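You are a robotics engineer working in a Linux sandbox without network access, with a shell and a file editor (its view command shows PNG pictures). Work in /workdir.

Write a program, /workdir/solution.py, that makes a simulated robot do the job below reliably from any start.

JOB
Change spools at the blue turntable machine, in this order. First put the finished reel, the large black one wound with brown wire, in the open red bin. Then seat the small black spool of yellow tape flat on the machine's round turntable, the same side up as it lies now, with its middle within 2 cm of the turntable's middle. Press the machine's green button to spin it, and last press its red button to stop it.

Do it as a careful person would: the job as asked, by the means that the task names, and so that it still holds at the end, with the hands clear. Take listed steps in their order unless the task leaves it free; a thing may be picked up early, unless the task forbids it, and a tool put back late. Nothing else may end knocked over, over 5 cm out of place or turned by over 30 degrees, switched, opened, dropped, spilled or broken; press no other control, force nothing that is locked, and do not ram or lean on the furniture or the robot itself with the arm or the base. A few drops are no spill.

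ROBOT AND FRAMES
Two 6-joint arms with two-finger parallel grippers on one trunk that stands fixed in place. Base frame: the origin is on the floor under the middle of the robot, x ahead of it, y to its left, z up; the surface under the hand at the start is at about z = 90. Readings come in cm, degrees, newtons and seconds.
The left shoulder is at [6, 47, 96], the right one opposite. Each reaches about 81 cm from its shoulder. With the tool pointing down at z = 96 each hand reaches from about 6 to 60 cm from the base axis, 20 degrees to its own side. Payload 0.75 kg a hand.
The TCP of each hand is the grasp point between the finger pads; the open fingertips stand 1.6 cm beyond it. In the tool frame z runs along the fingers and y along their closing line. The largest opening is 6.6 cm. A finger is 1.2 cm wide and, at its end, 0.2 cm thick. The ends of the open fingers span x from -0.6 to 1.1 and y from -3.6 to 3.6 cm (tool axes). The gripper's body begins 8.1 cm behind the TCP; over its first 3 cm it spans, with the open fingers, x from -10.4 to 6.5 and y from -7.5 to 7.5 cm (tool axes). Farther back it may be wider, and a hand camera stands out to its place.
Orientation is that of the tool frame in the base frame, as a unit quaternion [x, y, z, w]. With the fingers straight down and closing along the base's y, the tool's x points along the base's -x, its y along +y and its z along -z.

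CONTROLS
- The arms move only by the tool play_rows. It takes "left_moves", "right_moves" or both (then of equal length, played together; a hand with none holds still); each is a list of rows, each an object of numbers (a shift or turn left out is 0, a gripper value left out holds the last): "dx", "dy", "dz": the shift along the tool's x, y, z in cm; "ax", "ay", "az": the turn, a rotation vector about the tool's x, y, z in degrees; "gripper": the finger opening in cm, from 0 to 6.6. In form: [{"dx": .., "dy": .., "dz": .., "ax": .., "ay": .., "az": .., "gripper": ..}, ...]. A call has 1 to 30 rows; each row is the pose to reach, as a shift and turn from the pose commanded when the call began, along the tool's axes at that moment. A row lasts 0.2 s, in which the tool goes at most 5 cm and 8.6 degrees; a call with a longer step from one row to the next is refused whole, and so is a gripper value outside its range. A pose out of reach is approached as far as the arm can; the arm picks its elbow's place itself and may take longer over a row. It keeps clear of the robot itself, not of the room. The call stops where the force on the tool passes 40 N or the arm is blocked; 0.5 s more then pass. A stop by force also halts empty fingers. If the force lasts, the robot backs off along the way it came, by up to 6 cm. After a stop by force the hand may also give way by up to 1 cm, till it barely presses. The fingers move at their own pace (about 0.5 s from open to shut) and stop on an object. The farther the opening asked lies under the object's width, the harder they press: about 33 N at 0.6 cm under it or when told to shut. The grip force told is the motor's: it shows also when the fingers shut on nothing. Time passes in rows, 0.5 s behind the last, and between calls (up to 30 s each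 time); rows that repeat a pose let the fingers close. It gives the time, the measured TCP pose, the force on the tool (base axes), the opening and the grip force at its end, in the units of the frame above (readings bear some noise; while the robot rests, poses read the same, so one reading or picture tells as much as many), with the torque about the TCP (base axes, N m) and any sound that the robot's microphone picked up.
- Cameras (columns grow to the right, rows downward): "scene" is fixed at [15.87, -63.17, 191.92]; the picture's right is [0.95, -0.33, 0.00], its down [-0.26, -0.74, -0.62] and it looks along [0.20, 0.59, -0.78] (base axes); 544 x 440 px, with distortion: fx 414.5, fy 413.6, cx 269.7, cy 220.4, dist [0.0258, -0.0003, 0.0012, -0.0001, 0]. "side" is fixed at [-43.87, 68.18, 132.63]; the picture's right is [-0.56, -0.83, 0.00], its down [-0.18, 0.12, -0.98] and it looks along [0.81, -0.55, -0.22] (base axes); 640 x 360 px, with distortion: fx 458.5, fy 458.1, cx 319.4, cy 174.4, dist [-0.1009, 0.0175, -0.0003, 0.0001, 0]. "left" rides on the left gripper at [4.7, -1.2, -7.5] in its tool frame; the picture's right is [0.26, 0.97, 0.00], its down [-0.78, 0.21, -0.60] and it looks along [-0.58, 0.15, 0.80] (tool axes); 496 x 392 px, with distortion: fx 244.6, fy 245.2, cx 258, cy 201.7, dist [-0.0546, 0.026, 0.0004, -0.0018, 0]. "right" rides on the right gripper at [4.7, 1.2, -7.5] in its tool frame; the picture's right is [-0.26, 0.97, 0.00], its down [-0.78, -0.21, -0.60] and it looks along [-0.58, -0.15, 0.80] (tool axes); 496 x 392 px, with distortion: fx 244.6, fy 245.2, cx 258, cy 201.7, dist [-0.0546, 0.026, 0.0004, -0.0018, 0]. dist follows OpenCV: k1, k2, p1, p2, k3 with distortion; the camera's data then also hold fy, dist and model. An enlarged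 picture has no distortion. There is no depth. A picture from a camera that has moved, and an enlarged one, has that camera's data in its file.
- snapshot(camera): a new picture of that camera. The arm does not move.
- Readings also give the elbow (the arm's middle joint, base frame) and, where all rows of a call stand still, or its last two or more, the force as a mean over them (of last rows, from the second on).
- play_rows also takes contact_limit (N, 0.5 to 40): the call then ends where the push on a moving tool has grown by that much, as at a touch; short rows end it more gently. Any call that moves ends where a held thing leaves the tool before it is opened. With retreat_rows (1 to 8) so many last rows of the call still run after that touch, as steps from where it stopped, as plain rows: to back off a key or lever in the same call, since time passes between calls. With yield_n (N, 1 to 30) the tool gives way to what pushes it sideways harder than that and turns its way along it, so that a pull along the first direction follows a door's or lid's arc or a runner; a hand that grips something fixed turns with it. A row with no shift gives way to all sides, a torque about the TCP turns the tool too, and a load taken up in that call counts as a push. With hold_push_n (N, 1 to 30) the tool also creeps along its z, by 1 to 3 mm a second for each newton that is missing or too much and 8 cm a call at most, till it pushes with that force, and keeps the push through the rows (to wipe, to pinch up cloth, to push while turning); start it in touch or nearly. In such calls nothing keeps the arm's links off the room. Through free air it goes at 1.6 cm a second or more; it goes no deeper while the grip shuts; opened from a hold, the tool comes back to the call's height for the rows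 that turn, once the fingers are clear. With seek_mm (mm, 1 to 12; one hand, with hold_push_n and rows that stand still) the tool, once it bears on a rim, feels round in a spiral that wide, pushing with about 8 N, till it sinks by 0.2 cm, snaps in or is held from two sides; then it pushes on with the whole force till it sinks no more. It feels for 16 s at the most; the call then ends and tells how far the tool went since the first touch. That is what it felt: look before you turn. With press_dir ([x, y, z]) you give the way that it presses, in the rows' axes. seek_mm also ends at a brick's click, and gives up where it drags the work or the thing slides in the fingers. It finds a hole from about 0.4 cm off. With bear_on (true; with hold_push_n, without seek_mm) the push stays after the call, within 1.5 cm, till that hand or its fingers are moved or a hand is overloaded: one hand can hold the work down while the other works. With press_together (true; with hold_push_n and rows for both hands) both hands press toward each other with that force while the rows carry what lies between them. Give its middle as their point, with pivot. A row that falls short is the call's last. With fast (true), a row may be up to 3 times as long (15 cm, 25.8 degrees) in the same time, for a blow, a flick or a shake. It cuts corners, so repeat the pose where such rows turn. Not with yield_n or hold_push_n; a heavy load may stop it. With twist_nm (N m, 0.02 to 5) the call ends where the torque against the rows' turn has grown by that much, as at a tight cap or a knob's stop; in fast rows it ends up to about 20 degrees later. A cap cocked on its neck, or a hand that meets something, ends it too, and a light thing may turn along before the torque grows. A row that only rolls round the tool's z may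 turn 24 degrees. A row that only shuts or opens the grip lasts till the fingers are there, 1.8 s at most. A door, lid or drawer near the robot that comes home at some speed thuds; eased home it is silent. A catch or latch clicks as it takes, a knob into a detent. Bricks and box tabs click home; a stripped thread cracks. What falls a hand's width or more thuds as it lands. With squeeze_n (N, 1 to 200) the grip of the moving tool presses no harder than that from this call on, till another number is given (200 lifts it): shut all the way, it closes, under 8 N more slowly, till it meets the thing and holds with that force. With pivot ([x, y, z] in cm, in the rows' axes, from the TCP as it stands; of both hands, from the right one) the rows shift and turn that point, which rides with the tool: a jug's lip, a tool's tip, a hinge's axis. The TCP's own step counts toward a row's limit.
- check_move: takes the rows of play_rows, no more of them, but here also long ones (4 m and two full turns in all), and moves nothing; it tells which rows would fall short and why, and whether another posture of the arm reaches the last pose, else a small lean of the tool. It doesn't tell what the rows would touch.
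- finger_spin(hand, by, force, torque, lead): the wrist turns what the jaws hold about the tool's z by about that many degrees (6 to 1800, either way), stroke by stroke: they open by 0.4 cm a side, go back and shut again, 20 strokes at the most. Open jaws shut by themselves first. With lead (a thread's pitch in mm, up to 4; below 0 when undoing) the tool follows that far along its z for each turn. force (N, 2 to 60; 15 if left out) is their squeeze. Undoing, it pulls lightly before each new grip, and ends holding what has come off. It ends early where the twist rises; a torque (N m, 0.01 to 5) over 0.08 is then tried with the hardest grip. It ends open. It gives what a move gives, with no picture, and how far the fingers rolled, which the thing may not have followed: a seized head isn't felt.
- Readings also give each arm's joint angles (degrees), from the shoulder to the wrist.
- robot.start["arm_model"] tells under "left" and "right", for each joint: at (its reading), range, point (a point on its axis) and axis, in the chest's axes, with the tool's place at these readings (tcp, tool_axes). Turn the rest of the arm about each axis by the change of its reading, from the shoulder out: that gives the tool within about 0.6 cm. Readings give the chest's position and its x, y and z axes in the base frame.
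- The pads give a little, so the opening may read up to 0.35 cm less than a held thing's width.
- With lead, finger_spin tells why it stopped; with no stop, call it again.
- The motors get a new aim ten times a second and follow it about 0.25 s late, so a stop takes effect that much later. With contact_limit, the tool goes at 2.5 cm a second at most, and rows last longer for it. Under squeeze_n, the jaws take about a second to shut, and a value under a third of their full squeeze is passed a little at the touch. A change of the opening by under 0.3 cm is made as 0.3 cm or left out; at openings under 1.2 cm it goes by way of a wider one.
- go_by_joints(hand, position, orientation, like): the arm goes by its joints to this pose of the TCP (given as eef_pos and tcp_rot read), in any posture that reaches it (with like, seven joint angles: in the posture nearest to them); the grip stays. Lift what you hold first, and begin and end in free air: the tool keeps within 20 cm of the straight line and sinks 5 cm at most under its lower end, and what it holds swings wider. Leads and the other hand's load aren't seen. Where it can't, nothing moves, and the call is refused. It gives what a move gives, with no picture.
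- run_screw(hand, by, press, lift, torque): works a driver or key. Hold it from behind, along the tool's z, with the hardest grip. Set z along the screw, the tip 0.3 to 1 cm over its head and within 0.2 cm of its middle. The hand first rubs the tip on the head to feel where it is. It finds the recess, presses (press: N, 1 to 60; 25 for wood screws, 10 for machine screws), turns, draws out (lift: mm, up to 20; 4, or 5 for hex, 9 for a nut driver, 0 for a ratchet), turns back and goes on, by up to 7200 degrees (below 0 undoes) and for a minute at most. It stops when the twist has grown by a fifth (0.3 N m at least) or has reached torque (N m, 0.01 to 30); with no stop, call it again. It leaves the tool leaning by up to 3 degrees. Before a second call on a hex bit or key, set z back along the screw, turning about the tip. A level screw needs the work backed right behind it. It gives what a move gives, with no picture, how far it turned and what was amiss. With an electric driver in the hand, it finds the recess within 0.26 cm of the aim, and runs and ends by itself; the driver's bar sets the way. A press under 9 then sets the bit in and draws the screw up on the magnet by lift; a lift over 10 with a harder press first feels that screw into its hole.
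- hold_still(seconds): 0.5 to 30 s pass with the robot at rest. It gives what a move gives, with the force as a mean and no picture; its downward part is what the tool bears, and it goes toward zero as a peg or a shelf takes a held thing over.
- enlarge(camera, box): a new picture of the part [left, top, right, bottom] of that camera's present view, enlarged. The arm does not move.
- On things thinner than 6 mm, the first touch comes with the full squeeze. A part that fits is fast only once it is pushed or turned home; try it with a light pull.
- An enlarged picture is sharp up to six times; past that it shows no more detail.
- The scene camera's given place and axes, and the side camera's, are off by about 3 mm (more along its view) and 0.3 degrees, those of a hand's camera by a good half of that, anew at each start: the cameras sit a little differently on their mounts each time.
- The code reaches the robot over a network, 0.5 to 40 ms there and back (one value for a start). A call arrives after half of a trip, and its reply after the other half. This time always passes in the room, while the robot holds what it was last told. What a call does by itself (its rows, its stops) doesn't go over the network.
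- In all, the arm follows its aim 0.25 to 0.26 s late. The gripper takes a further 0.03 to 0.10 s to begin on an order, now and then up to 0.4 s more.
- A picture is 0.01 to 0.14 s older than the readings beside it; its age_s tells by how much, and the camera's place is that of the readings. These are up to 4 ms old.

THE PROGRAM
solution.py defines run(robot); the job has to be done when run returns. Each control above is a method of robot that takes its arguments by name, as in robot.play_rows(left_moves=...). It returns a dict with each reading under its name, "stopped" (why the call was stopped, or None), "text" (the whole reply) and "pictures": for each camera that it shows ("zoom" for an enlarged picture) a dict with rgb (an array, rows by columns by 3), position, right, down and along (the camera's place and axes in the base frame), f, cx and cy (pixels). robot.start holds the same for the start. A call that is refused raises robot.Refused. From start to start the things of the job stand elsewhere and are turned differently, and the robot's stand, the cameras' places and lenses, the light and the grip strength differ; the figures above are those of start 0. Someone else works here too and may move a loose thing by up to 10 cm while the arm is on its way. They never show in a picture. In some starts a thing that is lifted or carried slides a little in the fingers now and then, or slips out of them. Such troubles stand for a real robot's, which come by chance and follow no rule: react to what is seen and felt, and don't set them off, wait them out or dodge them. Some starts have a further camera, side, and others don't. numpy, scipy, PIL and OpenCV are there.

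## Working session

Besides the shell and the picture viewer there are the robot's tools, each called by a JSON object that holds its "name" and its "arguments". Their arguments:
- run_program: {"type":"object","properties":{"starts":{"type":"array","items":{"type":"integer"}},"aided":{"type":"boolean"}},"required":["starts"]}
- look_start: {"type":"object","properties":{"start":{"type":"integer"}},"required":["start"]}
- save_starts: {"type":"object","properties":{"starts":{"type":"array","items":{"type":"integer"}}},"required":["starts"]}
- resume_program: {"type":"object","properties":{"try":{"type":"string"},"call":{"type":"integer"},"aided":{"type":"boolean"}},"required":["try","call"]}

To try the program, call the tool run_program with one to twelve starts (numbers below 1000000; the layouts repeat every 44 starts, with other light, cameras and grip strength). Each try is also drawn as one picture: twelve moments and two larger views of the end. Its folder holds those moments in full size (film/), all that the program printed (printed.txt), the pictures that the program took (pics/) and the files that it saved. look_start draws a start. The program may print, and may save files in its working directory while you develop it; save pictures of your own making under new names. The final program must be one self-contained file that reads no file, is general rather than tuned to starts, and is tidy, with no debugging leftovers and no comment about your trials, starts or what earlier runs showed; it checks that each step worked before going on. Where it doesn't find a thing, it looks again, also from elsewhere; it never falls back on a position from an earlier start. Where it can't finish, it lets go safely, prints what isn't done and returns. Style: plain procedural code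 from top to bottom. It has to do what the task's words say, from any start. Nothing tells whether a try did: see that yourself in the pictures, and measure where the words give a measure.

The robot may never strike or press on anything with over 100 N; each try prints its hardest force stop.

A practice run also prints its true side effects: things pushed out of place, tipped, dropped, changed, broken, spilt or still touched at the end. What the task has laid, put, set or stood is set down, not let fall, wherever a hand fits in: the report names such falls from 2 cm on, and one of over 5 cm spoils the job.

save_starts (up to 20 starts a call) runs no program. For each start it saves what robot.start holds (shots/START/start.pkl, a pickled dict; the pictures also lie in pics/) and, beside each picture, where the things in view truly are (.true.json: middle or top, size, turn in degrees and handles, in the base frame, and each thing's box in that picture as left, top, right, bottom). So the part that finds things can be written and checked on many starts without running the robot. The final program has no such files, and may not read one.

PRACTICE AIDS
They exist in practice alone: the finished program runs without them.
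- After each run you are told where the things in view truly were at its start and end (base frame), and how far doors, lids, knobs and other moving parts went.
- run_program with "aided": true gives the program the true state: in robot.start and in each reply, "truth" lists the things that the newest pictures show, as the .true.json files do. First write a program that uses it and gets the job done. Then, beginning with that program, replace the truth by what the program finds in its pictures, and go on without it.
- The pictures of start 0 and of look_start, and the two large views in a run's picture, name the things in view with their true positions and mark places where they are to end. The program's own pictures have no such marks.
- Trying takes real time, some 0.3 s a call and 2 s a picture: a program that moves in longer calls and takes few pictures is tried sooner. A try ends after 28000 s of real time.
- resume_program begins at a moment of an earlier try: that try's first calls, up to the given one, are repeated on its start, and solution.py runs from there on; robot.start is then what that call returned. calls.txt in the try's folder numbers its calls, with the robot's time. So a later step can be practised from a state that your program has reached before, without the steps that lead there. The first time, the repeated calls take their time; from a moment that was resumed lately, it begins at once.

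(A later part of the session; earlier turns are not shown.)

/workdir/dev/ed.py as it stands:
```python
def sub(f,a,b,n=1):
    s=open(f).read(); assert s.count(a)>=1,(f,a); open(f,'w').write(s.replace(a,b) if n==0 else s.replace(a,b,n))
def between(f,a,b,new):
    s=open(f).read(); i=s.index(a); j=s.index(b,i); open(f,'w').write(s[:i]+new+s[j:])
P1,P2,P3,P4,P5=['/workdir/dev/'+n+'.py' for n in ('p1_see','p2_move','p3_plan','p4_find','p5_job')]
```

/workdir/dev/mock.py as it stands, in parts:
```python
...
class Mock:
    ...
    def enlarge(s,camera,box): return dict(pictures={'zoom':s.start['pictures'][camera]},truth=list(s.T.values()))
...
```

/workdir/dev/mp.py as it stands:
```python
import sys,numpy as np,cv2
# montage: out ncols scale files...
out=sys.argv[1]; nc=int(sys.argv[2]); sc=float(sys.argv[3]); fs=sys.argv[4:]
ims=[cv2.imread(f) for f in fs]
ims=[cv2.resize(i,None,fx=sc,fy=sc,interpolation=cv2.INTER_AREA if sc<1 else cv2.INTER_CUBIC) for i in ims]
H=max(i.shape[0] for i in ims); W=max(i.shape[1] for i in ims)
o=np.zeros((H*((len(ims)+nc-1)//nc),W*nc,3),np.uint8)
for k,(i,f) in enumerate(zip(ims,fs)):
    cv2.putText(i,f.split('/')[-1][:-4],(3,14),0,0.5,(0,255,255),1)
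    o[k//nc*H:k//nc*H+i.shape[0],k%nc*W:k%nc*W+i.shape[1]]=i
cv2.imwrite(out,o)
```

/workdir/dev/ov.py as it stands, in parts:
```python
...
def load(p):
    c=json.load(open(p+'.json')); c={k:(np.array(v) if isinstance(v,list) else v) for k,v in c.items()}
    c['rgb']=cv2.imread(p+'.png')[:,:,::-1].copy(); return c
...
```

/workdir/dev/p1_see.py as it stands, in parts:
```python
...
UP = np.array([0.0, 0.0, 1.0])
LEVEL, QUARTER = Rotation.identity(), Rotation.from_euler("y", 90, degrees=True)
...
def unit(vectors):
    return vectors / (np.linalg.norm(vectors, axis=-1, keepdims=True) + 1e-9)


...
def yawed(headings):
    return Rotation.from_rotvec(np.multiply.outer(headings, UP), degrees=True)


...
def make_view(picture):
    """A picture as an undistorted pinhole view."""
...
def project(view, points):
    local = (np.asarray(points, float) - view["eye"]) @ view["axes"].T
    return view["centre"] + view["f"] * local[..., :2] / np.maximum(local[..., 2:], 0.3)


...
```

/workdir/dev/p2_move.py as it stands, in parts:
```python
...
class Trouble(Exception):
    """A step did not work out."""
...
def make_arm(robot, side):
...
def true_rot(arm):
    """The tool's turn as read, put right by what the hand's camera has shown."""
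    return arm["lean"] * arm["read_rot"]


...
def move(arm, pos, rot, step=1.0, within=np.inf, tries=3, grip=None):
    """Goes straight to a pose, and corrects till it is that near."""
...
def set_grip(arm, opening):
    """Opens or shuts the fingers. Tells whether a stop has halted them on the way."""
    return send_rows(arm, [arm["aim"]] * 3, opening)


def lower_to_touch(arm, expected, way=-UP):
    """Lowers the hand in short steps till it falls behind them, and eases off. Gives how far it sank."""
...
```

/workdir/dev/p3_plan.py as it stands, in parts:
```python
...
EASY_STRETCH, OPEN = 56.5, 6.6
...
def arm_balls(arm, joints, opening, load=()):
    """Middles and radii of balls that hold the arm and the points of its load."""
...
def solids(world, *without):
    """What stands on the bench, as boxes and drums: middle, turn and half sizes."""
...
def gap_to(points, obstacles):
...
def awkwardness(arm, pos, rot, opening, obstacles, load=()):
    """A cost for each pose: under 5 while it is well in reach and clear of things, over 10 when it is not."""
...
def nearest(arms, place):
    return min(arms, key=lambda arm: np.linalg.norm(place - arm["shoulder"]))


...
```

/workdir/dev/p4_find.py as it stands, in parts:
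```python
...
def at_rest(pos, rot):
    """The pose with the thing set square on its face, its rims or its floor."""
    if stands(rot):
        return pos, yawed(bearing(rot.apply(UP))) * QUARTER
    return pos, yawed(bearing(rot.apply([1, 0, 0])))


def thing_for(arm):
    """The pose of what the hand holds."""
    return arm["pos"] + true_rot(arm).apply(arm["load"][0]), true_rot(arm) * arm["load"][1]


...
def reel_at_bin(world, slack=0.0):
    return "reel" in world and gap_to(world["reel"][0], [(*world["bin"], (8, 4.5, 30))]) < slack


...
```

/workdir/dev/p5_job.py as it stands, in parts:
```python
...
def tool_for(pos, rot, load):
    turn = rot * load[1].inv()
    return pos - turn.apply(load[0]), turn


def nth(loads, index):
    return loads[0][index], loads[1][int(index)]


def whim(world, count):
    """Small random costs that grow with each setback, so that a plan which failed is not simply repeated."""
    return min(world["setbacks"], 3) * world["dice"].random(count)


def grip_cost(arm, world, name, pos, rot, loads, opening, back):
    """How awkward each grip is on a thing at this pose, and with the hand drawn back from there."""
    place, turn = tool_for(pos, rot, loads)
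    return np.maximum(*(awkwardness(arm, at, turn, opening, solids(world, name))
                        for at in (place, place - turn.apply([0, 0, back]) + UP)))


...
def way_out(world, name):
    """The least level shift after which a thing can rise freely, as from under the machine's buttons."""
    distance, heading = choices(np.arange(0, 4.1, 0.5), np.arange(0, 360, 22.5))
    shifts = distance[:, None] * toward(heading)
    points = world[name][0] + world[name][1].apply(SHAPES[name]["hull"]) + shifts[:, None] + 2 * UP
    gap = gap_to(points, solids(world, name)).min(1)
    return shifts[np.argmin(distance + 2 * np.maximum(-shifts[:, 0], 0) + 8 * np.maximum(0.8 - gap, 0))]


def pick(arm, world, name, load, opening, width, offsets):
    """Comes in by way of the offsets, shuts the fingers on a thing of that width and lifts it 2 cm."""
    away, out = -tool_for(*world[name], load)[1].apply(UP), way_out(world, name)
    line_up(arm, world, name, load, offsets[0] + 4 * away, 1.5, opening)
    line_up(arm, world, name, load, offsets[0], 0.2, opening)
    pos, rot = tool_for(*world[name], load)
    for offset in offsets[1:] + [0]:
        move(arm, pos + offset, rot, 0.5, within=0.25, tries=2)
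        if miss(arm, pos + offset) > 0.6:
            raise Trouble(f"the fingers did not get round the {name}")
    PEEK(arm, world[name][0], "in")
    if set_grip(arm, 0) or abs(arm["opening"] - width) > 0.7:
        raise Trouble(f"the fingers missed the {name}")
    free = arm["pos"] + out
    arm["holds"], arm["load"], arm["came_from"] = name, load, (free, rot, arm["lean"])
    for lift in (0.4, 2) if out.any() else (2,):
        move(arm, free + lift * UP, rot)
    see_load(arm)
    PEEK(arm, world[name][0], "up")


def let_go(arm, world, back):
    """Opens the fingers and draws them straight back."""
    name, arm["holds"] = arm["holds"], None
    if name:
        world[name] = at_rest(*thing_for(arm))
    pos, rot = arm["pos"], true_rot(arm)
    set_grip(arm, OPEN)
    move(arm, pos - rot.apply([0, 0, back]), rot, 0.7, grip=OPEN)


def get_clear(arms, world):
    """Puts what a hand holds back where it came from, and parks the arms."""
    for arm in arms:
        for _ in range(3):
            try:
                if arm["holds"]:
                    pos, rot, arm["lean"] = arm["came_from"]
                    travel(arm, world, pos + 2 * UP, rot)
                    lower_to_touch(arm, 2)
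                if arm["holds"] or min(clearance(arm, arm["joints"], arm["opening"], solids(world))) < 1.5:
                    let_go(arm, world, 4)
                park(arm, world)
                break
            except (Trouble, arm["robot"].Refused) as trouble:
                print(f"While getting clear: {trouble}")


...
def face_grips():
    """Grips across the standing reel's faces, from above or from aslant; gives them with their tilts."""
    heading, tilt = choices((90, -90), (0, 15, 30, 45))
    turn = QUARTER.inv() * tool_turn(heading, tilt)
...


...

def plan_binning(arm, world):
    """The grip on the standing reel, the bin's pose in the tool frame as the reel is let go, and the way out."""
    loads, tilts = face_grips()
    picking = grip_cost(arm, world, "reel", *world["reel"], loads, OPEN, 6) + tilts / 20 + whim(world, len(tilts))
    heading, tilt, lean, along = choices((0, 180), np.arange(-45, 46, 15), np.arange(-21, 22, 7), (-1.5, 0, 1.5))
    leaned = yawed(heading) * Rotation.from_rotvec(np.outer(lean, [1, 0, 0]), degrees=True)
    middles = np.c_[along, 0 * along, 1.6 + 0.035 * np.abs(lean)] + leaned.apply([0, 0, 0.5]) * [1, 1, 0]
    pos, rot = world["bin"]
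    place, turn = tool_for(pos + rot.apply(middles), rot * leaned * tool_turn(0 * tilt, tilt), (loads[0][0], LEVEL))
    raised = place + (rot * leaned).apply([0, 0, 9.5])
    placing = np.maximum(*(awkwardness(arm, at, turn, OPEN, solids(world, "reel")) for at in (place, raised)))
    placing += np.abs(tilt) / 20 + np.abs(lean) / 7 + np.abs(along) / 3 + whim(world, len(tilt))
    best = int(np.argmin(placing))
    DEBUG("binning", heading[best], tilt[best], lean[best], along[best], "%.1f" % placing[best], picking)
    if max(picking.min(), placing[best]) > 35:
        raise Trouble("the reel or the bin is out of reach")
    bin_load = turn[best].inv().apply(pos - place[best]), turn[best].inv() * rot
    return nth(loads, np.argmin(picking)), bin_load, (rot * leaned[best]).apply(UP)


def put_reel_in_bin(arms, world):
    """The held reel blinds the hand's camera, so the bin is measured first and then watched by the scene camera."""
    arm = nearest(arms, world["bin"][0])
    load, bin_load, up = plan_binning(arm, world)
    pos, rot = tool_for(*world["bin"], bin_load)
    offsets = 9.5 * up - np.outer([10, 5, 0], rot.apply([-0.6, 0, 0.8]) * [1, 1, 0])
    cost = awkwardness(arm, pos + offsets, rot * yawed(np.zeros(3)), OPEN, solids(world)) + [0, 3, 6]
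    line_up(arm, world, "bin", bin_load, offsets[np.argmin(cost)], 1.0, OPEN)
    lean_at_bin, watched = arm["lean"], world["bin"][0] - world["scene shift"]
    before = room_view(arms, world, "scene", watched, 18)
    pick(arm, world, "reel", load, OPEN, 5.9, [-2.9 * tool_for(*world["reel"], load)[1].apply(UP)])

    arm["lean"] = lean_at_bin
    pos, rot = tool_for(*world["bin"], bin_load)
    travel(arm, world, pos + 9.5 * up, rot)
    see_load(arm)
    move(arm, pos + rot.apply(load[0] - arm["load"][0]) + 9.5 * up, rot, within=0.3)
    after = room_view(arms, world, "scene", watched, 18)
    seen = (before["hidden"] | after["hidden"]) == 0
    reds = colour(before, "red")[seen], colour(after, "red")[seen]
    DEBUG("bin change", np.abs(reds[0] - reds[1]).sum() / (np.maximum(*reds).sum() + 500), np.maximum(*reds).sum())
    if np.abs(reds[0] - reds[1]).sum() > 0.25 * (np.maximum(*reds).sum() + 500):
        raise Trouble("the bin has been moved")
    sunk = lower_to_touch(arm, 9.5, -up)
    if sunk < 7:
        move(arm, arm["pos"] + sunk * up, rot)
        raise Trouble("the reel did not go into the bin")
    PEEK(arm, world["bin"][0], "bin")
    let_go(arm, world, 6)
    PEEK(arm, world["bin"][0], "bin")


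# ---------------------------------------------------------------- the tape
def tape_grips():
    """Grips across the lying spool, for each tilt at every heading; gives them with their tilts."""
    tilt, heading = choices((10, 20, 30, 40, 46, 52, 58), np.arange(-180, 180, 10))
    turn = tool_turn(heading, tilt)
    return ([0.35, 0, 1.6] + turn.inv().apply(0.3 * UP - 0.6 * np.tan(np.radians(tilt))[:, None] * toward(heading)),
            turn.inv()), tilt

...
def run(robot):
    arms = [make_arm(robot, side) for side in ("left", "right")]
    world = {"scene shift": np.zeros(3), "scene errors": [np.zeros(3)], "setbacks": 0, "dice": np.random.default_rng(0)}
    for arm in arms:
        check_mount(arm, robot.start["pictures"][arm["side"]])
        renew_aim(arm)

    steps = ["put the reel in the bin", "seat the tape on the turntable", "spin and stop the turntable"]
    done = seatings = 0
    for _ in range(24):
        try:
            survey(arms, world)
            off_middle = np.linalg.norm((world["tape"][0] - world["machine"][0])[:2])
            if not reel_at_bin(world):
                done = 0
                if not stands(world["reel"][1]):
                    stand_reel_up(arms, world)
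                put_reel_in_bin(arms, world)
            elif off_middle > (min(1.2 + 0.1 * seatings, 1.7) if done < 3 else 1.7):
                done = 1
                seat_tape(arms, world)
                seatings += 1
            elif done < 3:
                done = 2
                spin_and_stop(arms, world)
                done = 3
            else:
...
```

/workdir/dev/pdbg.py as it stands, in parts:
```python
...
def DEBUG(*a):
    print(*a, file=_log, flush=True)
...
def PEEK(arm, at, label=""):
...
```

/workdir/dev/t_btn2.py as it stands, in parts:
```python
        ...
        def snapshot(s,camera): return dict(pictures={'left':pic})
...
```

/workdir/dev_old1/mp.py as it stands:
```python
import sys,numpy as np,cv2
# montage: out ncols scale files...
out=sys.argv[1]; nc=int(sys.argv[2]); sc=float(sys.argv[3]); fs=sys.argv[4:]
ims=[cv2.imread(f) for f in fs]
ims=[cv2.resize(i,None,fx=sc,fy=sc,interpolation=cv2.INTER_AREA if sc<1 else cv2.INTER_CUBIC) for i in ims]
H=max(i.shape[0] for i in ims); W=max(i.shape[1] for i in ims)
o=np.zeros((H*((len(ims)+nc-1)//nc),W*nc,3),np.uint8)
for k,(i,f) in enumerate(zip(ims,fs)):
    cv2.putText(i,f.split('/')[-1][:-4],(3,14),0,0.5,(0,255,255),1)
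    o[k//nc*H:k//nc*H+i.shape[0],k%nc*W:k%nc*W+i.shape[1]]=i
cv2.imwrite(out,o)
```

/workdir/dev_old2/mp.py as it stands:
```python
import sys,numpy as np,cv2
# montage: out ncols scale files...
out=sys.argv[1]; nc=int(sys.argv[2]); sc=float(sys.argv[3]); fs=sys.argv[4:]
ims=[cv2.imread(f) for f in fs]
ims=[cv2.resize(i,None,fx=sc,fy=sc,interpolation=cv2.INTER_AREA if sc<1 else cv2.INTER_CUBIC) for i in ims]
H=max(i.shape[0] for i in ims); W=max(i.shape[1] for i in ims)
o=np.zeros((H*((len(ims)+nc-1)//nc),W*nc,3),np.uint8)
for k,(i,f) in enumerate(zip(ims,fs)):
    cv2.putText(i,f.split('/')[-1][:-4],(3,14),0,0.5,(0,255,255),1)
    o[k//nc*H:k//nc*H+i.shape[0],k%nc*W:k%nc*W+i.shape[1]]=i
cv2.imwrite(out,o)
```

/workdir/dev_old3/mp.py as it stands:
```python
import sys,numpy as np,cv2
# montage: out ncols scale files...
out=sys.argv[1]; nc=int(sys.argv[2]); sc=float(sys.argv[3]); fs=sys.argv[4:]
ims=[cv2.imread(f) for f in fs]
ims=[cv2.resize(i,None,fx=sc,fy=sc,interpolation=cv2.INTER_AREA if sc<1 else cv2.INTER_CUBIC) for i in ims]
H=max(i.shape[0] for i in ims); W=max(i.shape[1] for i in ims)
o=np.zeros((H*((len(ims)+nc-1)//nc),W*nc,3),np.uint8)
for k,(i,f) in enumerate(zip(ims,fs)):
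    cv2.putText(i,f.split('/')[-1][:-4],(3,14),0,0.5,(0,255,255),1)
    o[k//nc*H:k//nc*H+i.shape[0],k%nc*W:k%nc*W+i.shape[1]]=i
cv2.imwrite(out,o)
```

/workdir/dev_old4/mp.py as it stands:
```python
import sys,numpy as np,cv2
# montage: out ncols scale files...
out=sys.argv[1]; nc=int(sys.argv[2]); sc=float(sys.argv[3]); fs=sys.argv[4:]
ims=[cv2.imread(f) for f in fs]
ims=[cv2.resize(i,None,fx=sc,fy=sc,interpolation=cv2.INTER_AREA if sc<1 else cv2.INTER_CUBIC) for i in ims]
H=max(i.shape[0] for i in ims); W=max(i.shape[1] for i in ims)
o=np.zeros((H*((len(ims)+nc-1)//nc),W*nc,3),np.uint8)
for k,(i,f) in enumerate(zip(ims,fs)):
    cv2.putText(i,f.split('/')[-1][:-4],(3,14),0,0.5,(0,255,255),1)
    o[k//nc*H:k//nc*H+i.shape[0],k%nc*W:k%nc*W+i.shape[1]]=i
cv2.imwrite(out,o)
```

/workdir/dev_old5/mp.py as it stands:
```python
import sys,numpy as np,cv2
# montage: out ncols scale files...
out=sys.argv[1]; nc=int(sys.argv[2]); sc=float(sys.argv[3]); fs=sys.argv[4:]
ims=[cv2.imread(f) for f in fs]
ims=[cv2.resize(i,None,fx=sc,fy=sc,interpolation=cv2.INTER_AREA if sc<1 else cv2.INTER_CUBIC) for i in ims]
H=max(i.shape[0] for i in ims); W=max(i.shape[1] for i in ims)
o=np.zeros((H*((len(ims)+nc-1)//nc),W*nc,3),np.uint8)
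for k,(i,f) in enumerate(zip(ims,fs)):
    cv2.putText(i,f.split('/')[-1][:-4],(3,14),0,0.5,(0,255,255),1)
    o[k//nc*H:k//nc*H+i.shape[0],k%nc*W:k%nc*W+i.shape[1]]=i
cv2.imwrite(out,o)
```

View /workdir/runs/029_start116/film.png

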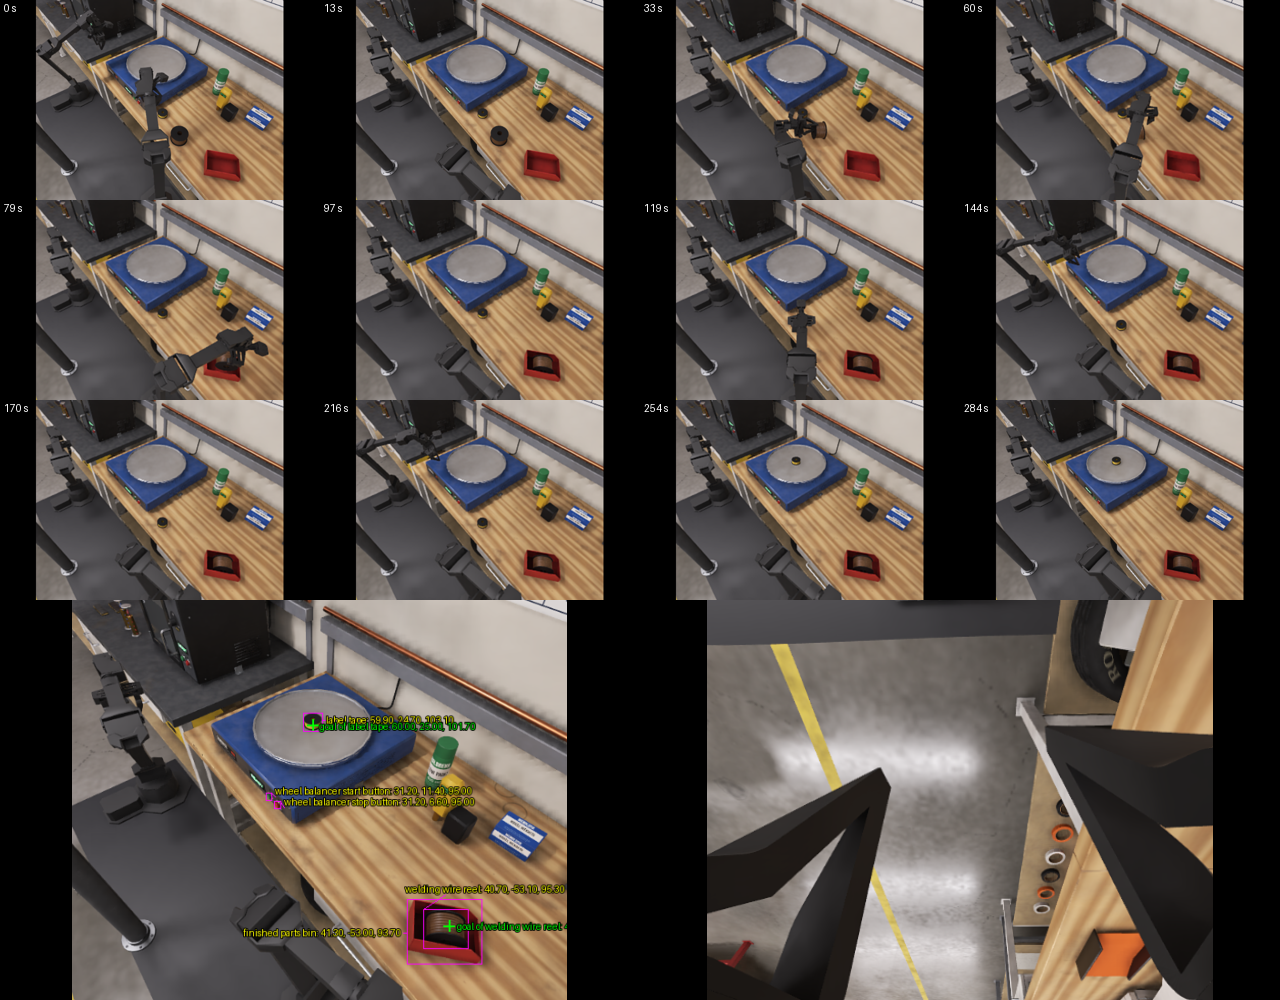

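```bash
cd /workdir/runs/029_start116/pics && python3 ../../../dev/mp.py /tmp/m116.png 3 1.0 136_left.png 151_zoom.png 163_left.png 181_zoom.png 186_left.png 188_left.png; ls ../film
```

```text
00_0s.png
01_13s.png
02_33s.png
03_60s.png
04_79s.png
05_97s.png
06_119s.png
07_144s.png
08_170s.png
09_216s.png
10_254s.png
11_284s.png
```

View /tmp/m116.png

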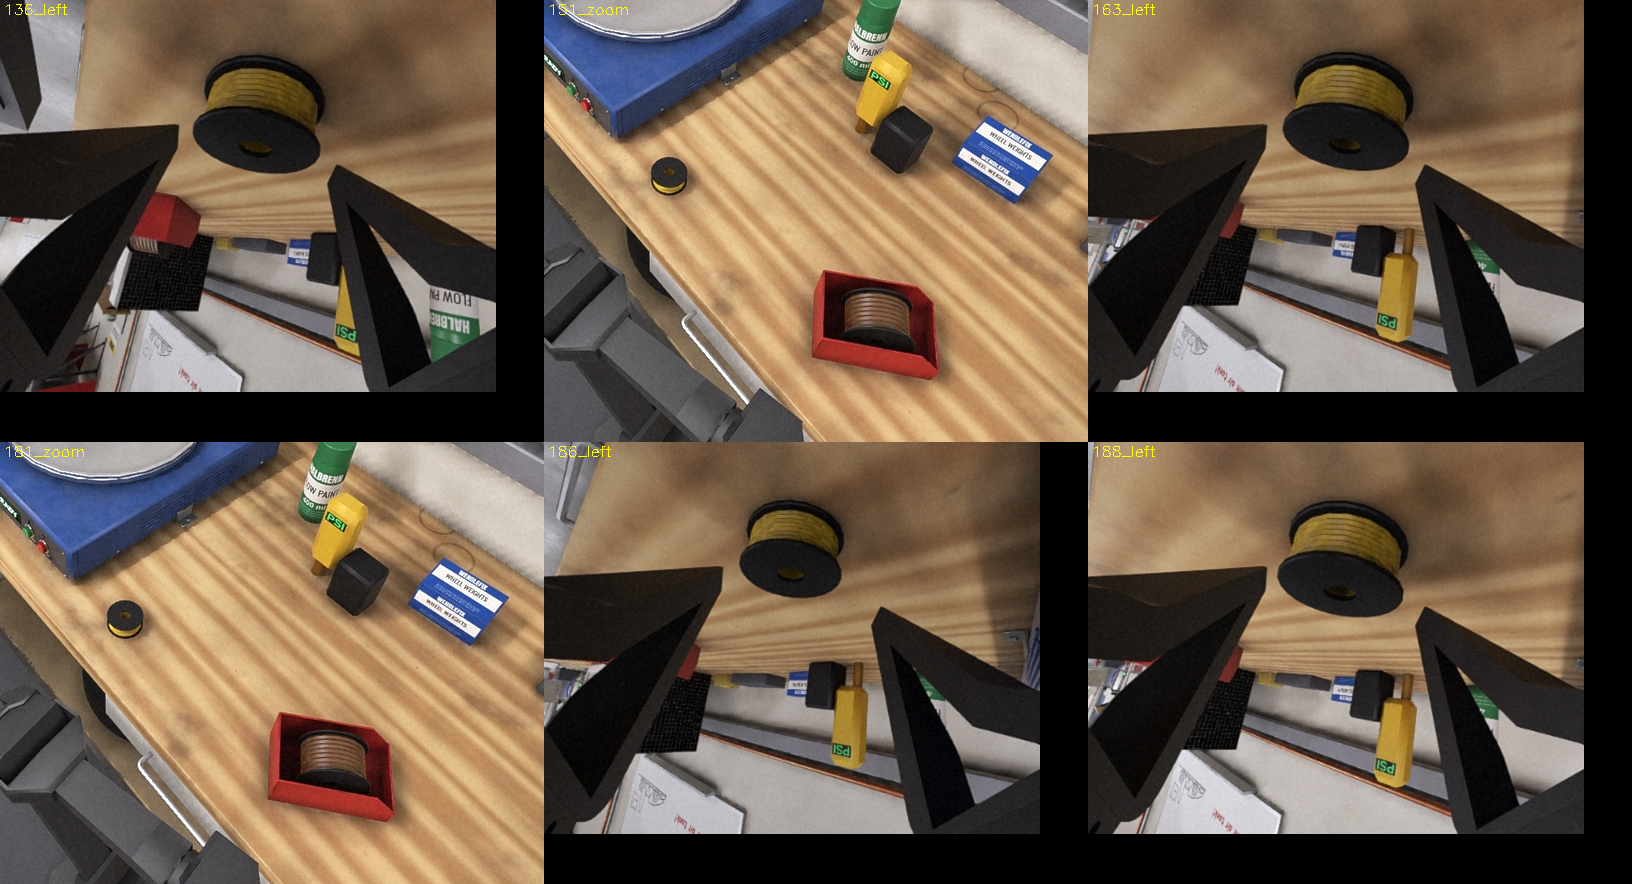

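```bash
cd /workdir && cat dev/build.sh && cat > dev/probe116.py <<'EOF'


def run(robot):
    s = robot.start
    print(s["text"][:1500])
    arms = [make_arm(robot, side) for side in ("left", "right")] if "arm_model" in s else None
    print([k for k in s])
    r = robot.snapshot(camera="scene")
    for t in r.get("truth", []): print(t["name"], t.get("centre", t.get("top")), t.get("tilt"))
    for cam in ("scene", "side"):
        v = make_view(robot.snapshot(camera=cam)["pictures"][cam]); u = project(v, np.array([30., -5, 97])); w = 22 * v['f'] / np.linalg.norm(np.array([30., -5, 97]) - v['eye'])
        robot.enlarge(camera=cam, box=[int(u[0]-w), int(u[1]-w*.75), int(u[0]+w), int(u[1]+w*.75)])
    robot.snapshot(camera="left")
    if arms:
        arm = arms[0]
        world = {"machine": (np.array([60., 25, 101.7]), LEVEL)}
        m, r = arm_balls(arm, arm["joints"], arm["opening"])
        print(np.c_[m, gap_to(m, solids(world)) - r].round(1))
EOF
dev/build.sh dev/p4_find.py dev/probe116.py
```

```text
#!/bin/bash
cd /workdir; cat dev/p1_see.py dev/p2_move.py dev/p3_plan.py dev/pdbg.py "$@" > solution.py; python3 -m py_compile solution.py
```

{"name": "resume_program", "arguments": {"try": "029_start116", "call": 142, "aided": true}}

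```text
start 116: the program ran to its end; ended at 192 s after 6 calls; force stops 1, the hardest at 40 N; side effects: none; picture: runs/030_start116/film.png
truly, at the start (base frame, cm): welding wire reel middle [36.0, -26.8, 93.0], turned 27.0 degrees; finished parts bin middle [41.3, -53.0, 93.7], turned 41.0 degrees; label tape middle [39.4, -7.8, 91.4], turned -119.0 degrees; wheel balancer table top top [60.0, 25.0, 101.7], turned -90.0 degrees; wheel balancer start button middle [31.2, 11.4, 95.0], slid to -0.0 (shut 0.0, open 0.4); wheel balancer stop button middle [31.2, 6.6, 95.0], slid to -0.0 (shut 0.0, open 0.4); wheel balancer table middle [60.0, 25.0, 101.1], turned to 0.0 degrees (shut 0.0, open 360.0)
truly, at the end (base frame, cm): welding wire reel middle [40.7, -53.1, 95.3], turned -50.0 degrees; finished parts bin middle [41.3, -53.0, 93.7], turned 41.0 degrees; label tape middle [34.8, -13.3, 91.4], turned -112.0 degrees; wheel balancer table top top [60.0, 25.0, 101.7], turned -90.0 degrees; wheel balancer stop button middle [31.2, 6.6, 95.0], slid to -0.0 (shut 0.0, open 0.4); aero bench drawer middle [43.3, -40.0, 77.3], slid to 0.0 (shut 0.0, open 35.1); cordless inflator middle [70.1, -31.5, 100.0], turned -90.0 degrees
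truly, parts that move: wheel balancer start button slides from 0 (shut) to 4 (open) mm: -0 at the start, -0 to -0 on the way, -0 at the end; wheel balancer stop button slides from 0 (shut) to 4 (open) mm: -0 at the start, -0 to -0 on the way, -0 at the end; wheel balancer table turns from 0 (shut) to 360 (open) degrees: 0 at the start, 0 to 0 on the way, 0 at the end; aero bench drawer slides from 0 (shut) to 351 (open) mm: 0 at the start, 0 to 0 on the way, 0 at the end
eft_torque: [0.39, 0.23, 0.16]
left_gripper_width: 6.6
left_finger_force: 0.1
left_joint angles: [69.3, 34.6, 0.0, 71.4, -19.3, 33.9, 28.4]
left_elbow: [13.7, 26.51, 117.3]
right_eef_pos: [9.09, -63.93, 107.05]
right_tcp_rot: [0.645, 0.764, -0.002, 0.0]
right_ft_force: [0.2, 0.8, 0.4]
right_torque: [-0.02, 0.0, 0.0]
right_gripper_width: 6.6
right_finger_force: 0.0
right_joint angles: [-79.4, -35.6, 0.0, 119.5, -0.2, 96.1, 0.9]
right_elbow: [3.7, -34.62, 123.89]
left joints allow a turn about the tool's z of: [200.0, -140.0]
chest position: [0.01, -0.0, 95.99]
chest axes: [[1.0, 0.0, 0.0], [0.0, 1.0, 0.0], [0.0, 0.0, 1.0]]
stops so far: 1, the hardest at 40 N
stopped in row 3 (left hand): the force on the tool passed its limit at 40 N (the readings are from after the stop); the commanded pose is now the measured one
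['stopped', 'text', 'time', 'left_eef_pos', 'left_tcp_rot', 'left_ft_force', 'left_torque', 'left_gripper_width', 'left_finger_force', 'left_joint angles', 'left_elbow', 'right_eef_pos', 'right_tcp_rot', 'right_ft_force', 'right_torque', 'right_gripper_width', 'right_finger_force', 'right_joint angles', 'right_elbow', "left joints allow a turn about the tool's z of", 'chest position', 'chest axes', 'stops so far', 'stopped in row 3 (left hand)', 'truth', 'pictures', 'arm_model']
welding wire reel [40.7, -53.1, 95.3] 91
finished parts bin [41.3, -53.0, 93.7] 0
label tape [34.8, -13.3, 91.4] 0
wheel balancer table top [60.0, 25.0, 101.7] None
wheel balancer start button [31.2, 11.4, 95.0] None
wheel balancer stop button [31.2, 6.6, 95.0] None
aero bench drawer [43.3, -40.0, 77.3] None
cordless inflator [70.1, -31.5, 100.0] 0
[[ 35.   -9.8  93.3   8. ]
 [ 34.8  -8.9  94.3   6.8]
 [ 34.5  -7.6  95.9   4.8]
 [ 33.8  -5.7  97.7   2.2]
 [ 32.9  -4.6  99.7   1.6]
 [ 29.6 -13.9  93.4  12.3]
 [ 28.8 -13.4  94.4  11.7]
 [ 27.6 -12.7  96.   10.7]
 [ 26.1 -11.5  97.8   9.5]
 [ 25.3 -10.3  99.7   9.5]
 [ 23.4  -9.8 101.4  10.2]
 [ 25.8  -8.  101.4   7.3]
 [ 28.2  -6.2 101.4   4.4]
 [ 30.6  -4.4 101.4   1.6]
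 [ 33.   -2.6 101.4  -0.4]
 [ 25.7  -4.9  96.9   5.8]
 [ 27.6  -3.5  96.9   3.4]
 [ 29.2  -7.5 106.3   5.8]
 [ 31.1 -10.1 107.9   8.4]
 [ 27.2  -4.8 103.2   3. ]
 [ 25.5  -2.7 106.2   4.9]
 [ 23.9  -0.5 109.1   7. ]
 [ 21.9   4.9 110.8   9.6]
 [ 19.8  10.3 112.4  12.2]
 [ 17.8  15.7 114.1  14.8]
 [ 15.8  21.1 115.7  17.5]
 [ 13.7  26.5 117.4  20.1]
 [ 12.2  30.6 113.1  18.7]
 [ 10.6  34.7 108.8  18.2]
 [  9.1  38.8 104.5  18.6]
 [  7.6  42.9 100.3  19.8]]
```

```bash
cd /workdir/runs/030_start116/pics && ls && python3 ../../../dev/mp.py /tmp/m116b.png 2 1.2 $(ls *zoom.png)
```

```text
170_scene.json
170_scene.png
171_scene.json
171_scene.png
172_zoom.json
172_zoom.png
173_side.json
173_side.png
174_zoom.json
174_zoom.png
175_left.json
175_left.png
```

View /tmp/m116b.png

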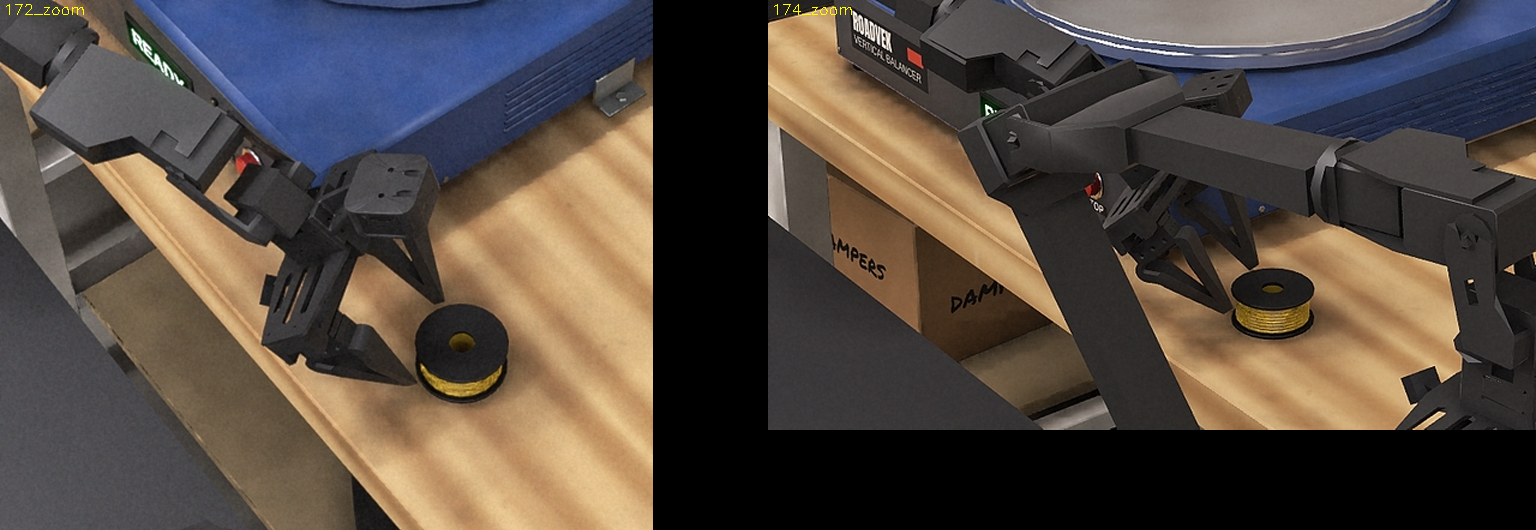

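```bash
cd /workdir && rm -rf dev_old6 && cp -r dev dev_old6 && cat > /tmp/e.py <<'EOF'
import sys
sys.path.insert(0, "dev")
from ed import *
sub(P5, '''    """How awkward each grip is on a thing at this pose, and with the hand drawn back from there."""
    place, turn = tool_for(pos, rot, loads)
    return np.maximum(*(awkwardness(arm, at, turn, opening, solids(world, name))
                        for at in (place, place - turn.apply([0, 0, back]) + UP)))
''', '''    """How awkward each grip is on a thing at this pose, and with the hand drawn back, level or along its fingers."""
    place, turn = tool_for(pos, rot, loads)
    places = place, place - 2.6 * unit(turn.apply(UP) * [1, 1, 0]), place - turn.apply([0, 0, back]) + UP
    return np.max([awkwardness(arm, at, turn, opening, solids(world, name)) for at in places], 0)
''')
sub(P5, '''    gap = gap_to(points, solids(world, name)).min(1)
''', '''    gap = gap_to(points, solids(world, name, "bin")).min(1)
''')
sub(P5, '''    arm["holds"], arm["load"], arm["came_from"] = name, load, (free, rot, arm["lean"])
''', '''    arm["holds"], arm["load"], arm["came_from"] = name, load, (free, rot, arm["lean"])
    world["not set down"].add(name)
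''')
between(P5, 'def let_go(', 'def get_clear(', '''def let_go(arm, world, back):
    """Opens the fingers and draws them straight back, or more steeply where there is no room behind the hand."""
    name, arm["holds"] = arm["holds"], None
    if name:
        world[name] = at_rest(*thing_for(arm))
        world["not set down"].discard(name)
    pos, rot = arm["pos"], true_rot(arm)
    ways, turns = unit(np.outer([0, 1, 4], UP) - rot.apply(UP)), rot * yawed(np.zeros(3))
    cost = np.maximum(*(awkwardness(arm, pos + far * ways, turns, OPEN, solids(world, "reel", "tape"))
                        for far in (2, back)))
    DEBUG("  let go", cost)
    set_grip(arm, OPEN)
    move(arm, pos + back * ways[np.argmin(cost + [0, 4, 6])], rot, 0.7, grip=OPEN)


''')
sub(P5, '''def plan_binning(arm, world):
    """The grip on the standing reel, the bin's pose in the tool frame as the reel is let go, and the way out."""
    loads, tilts = face_grips()
    picking = grip_cost(arm, world, "reel", *world["reel"], loads, OPEN, 6) + tilts / 20 + whim(world, len(tilts))
    heading,''', '''def plan_face_grip(arm, world):
    """The best grip on the standing reel, and the offset from which the hand comes in for it."""
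    loads, tilts = face_grips()
    cost = grip_cost(arm, world, "reel", *world["reel"], loads, OPEN, 6) + tilts / 20 + whim(world, len(tilts))
    DEBUG("face grip", cost)
    if cost.min() > 35:
        raise Trouble("the reel is out of reach")
    return nth(loads, np.argmin(cost))


def take_standing_reel(arm, world, load):
    pick(arm, world, "reel", load, OPEN, 5.9, [-2.9 * tool_for(*world["reel"], load)[1].apply(UP)])


def plan_binning(arm, world, load):
    """The bin's pose in the tool frame as the reel is let go, and the way out of the bin."""
    heading,''')
sub(P5, '''    """The best grip on the standing reel, and the offset from which the hand comes in for it."""
''', '')
sub(P5, '(loads[0][0], LEVEL))', '(load[0], LEVEL))')
sub(P5, '''"%.1f" % placing[best], picking)
    if max(picking.min(), placing[best]) > 35:
        raise Trouble("the reel or the bin is out of reach")
    bin_load = turn[best].inv().apply(pos - place[best]), turn[best].inv() * rot
    return nth(loads, np.argmin(picking)), bin_load, (rot * leaned[best]).apply(UP)
''', '''"%.1f" % placing[best])
    if placing[best] > 35:
        raise Trouble("the bin is out of reach")
    return (turn[best].inv().apply(pos - place[best]), turn[best].inv() * rot), (rot * leaned[best]).apply(UP)
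''')
sub(P5, '''    load, bin_load, up = plan_binning(arm, world)
''', '''    load = plan_face_grip(arm, world)
    bin_load, up = plan_binning(arm, world, load)
''')
sub(P5, '''    pick(arm, world, "reel", load, OPEN, 5.9, [-2.9 * tool_for(*world["reel"], load)[1].apply(UP)])

    arm["lean"] = lean_at_bin''', '''    take_standing_reel(arm, world, load)

    arm["lean"] = lean_at_bin''')
sub(P5, '''    PEEK(arm, world["bin"][0], "bin")


# ---------------------------------------------------------------- the tape''', '''    PEEK(arm, world["bin"][0], "bin")


def settle_reel(arms, world):
    """Takes up a reel that has slipped into the bin, where it may hang askew, and sets it on the bin's floor."""
    arm = nearest(arms, world["reel"][0])
    take_standing_reel(arm, world, plan_face_grip(arm, world))
    lower_to_touch(arm, 2)
    let_go(arm, world, 6)


# ---------------------------------------------------------------- the tape''')
sub(P5, '''    world = {"scene shift": np.zeros(3), "scene errors": [np.zeros(3)], "setbacks": 0, "dice": np.random.default_rng(0)}
''', '''    world = {"scene shift": np.zeros(3), "scene errors": [np.zeros(3)], "not set down": set(), "setbacks": 0,
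             "dice": np.random.default_rng(0)}
    world["not set down"] |= FALLEN  # DEBUG
''')
sub(P5, '''            if not reel_at_bin(world):
''', '''            fallen = world["not set down"] if world["setbacks"] < 7 else ()
            if not reel_at_bin(world):
''')
sub(P5, '''            elif off_middle > (''', '''            elif "reel" in fallen:
                settle_reel(arms, world)
            elif "tape" in fallen or off_middle > (''')
open("dev/pdbg.py", "a").write('FALLEN = {"reel"}\n')
EOF
python3 /tmp/e.py && dev/build.sh dev/p4_find.py dev/p5_job.py
```

```text
(no output)
```

{"name": "resume_program", "arguments": {"try": "029_start118", "call": 77}}

```text
start 118: the program crashed; ended at 115 s after 0 calls; force stops 0; side effects: spool was dropped, not set down; welding wire reel was let fall 10 cm into its place; picture: runs/031_start118/film.png
truly, at the start (base frame, cm): welding wire reel middle [34.3, -4.7, 93.0], turned -108.0 degrees; finished parts bin middle [36.4, -37.7, 93.7], turned 49.0 degrees; label tape middle [45.2, -4.2, 91.4], turned 91.0 degrees; wheel balancer table top top [60.0, 35.0, 101.7], turned -90.0 degrees; wheel balancer start button middle [31.2, 21.4, 95.0], slid to -0.0 (shut 0.0, open 0.4); wheel balancer stop button middle [31.2, 16.6, 95.0], slid to -0.0 (shut 0.0, open 0.4); wheel balancer table middle [60.0, 35.0, 101.1], turned to 0.0 degrees (shut 0.0, open 360.0); aero bench drawer middle [43.3, -30.0, 77.3], slid to 0.0 (shut 0.0, open 35.1)
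truly, at the end (base frame, cm): welding wire reel middle [38.1, -41.1, 95.3], turned 142.0 degrees; finished parts bin middle [36.3, -38.1, 93.7], turned 51.0 degrees; label tape middle [45.2, -4.2, 91.4], turned 91.0 degrees; wheel balancer table top top [60.0, 35.0, 101.7], turned -90.0 degrees; wheel balancer start button middle [31.2, 21.4, 95.0], slid to -0.0 (shut 0.0, open 0.4); wheel balancer stop button middle [31.2, 16.6, 95.0], slid to -0.0 (shut 0.0, open 0.4)
truly, parts that move: wheel balancer start button slides from 0 (shut) to 4 (open) mm: -0 at the start, -0 to -0 on the way, -0 at the end; wheel balancer stop button slides from 0 (shut) to 4 (open) mm: -0 at the start, -0 to -0 on the way, -0 at the end; wheel balancer table turns from 0 (shut) to 360 (open) degrees: 0 at the start, 0 to 0 on the way, 0 at the end; aero bench drawer slides from 0 (shut) to 351 (open) mm: 0 at the start, 0 to 0 on the way, 0 at the end
Traceback (most recent call last):
  File "solution.py", line 1268, in run
    check_mount(arm, robot.start["pictures"][arm["side"]])
                     ~~~~~~~~~~~~~~~~~~~~~~~^^^^^^^^^^^^^
KeyError: 'left'
```

```bash
cd /workdir && cat > /tmp/e.py <<'EOF'
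import sys
sys.path.insert(0, "dev")
from ed import *
sub(P5, '''def run(robot):
''', '''def run(robot):
    FILL(robot)  # DEBUG
''')
open("dev/pdbg.py", "a").write('''def FILL(robot):
    if "left" in robot.start["pictures"] and "right" in robot.start["pictures"]: return
    for cam in ("scene", "side", "left", "right"):
        try: robot.start["pictures"][cam] = robot.snapshot(camera=cam)["pictures"][cam]
        except robot.Refused: pass
''')
EOF
python3 /tmp/e.py && dev/build.sh dev/p4_find.py dev/p5_job.py
```

```text
(no output)
```

{"name": "resume_program", "arguments": {"try": "029_start118", "call": 77}}

```text
start 118: the program ran to its end; ended at 222 s after 91 calls; force stops 0; side effects: none; picture: runs/032_start118/film.png
truly, at the start (base frame, cm): welding wire reel middle [34.3, -4.7, 93.0], turned -108.0 degrees; finished parts bin middle [36.4, -37.7, 93.7], turned 49.0 degrees; label tape middle [45.2, -4.2, 91.4], turned 91.0 degrees; wheel balancer table top top [60.0, 35.0, 101.7], turned -90.0 degrees; wheel balancer start button middle [31.2, 21.4, 95.0], slid to -0.0 (shut 0.0, open 0.4); wheel balancer stop button middle [31.2, 16.6, 95.0], slid to -0.0 (shut 0.0, open 0.4); wheel balancer table middle [60.0, 35.0, 101.1], turned to 0.0 degrees (shut 0.0, open 360.0); aero bench drawer middle [43.3, -30.0, 77.3], slid to 0.0 (shut 0.0, open 35.1)
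truly, at the end (base frame, cm): welding wire reel middle [37.8, -41.1, 95.3], turned 141.0 degrees; finished parts bin middle [36.3, -38.1, 93.7], turned 51.0 degrees; label tape middle [59.9, 35.1, 103.1], turned 80.0 degrees; wheel balancer table top top [60.0, 35.0, 101.7], turned -150.0 degrees; wheel balancer start button middle [31.2, 21.4, 95.0], slid to -0.0 (shut 0.0, open 0.4); wheel balancer stop button middle [31.2, 16.6, 95.0], slid to -0.0 (shut 0.0, open 0.4)
truly, parts that move: wheel balancer start button slides from 0 (shut) to 4 (open) mm: -0 at the start, -0 to 3.1 on the way, -0 at the end; wheel balancer stop button slides from 0 (shut) to 4 (open) mm: -0 at the start, -0 to 2.4 on the way, -0 at the end; wheel balancer table turns from 0 (shut) to 360 (open) degrees: 0 at the start, -2.1 to 1379.9 on the way, 1379.9 at the end; aero bench drawer slides from 0 (shut) to 351 (open) mm: 0 at the start, 0 to 0 on the way, 0 at the end
Done.
```

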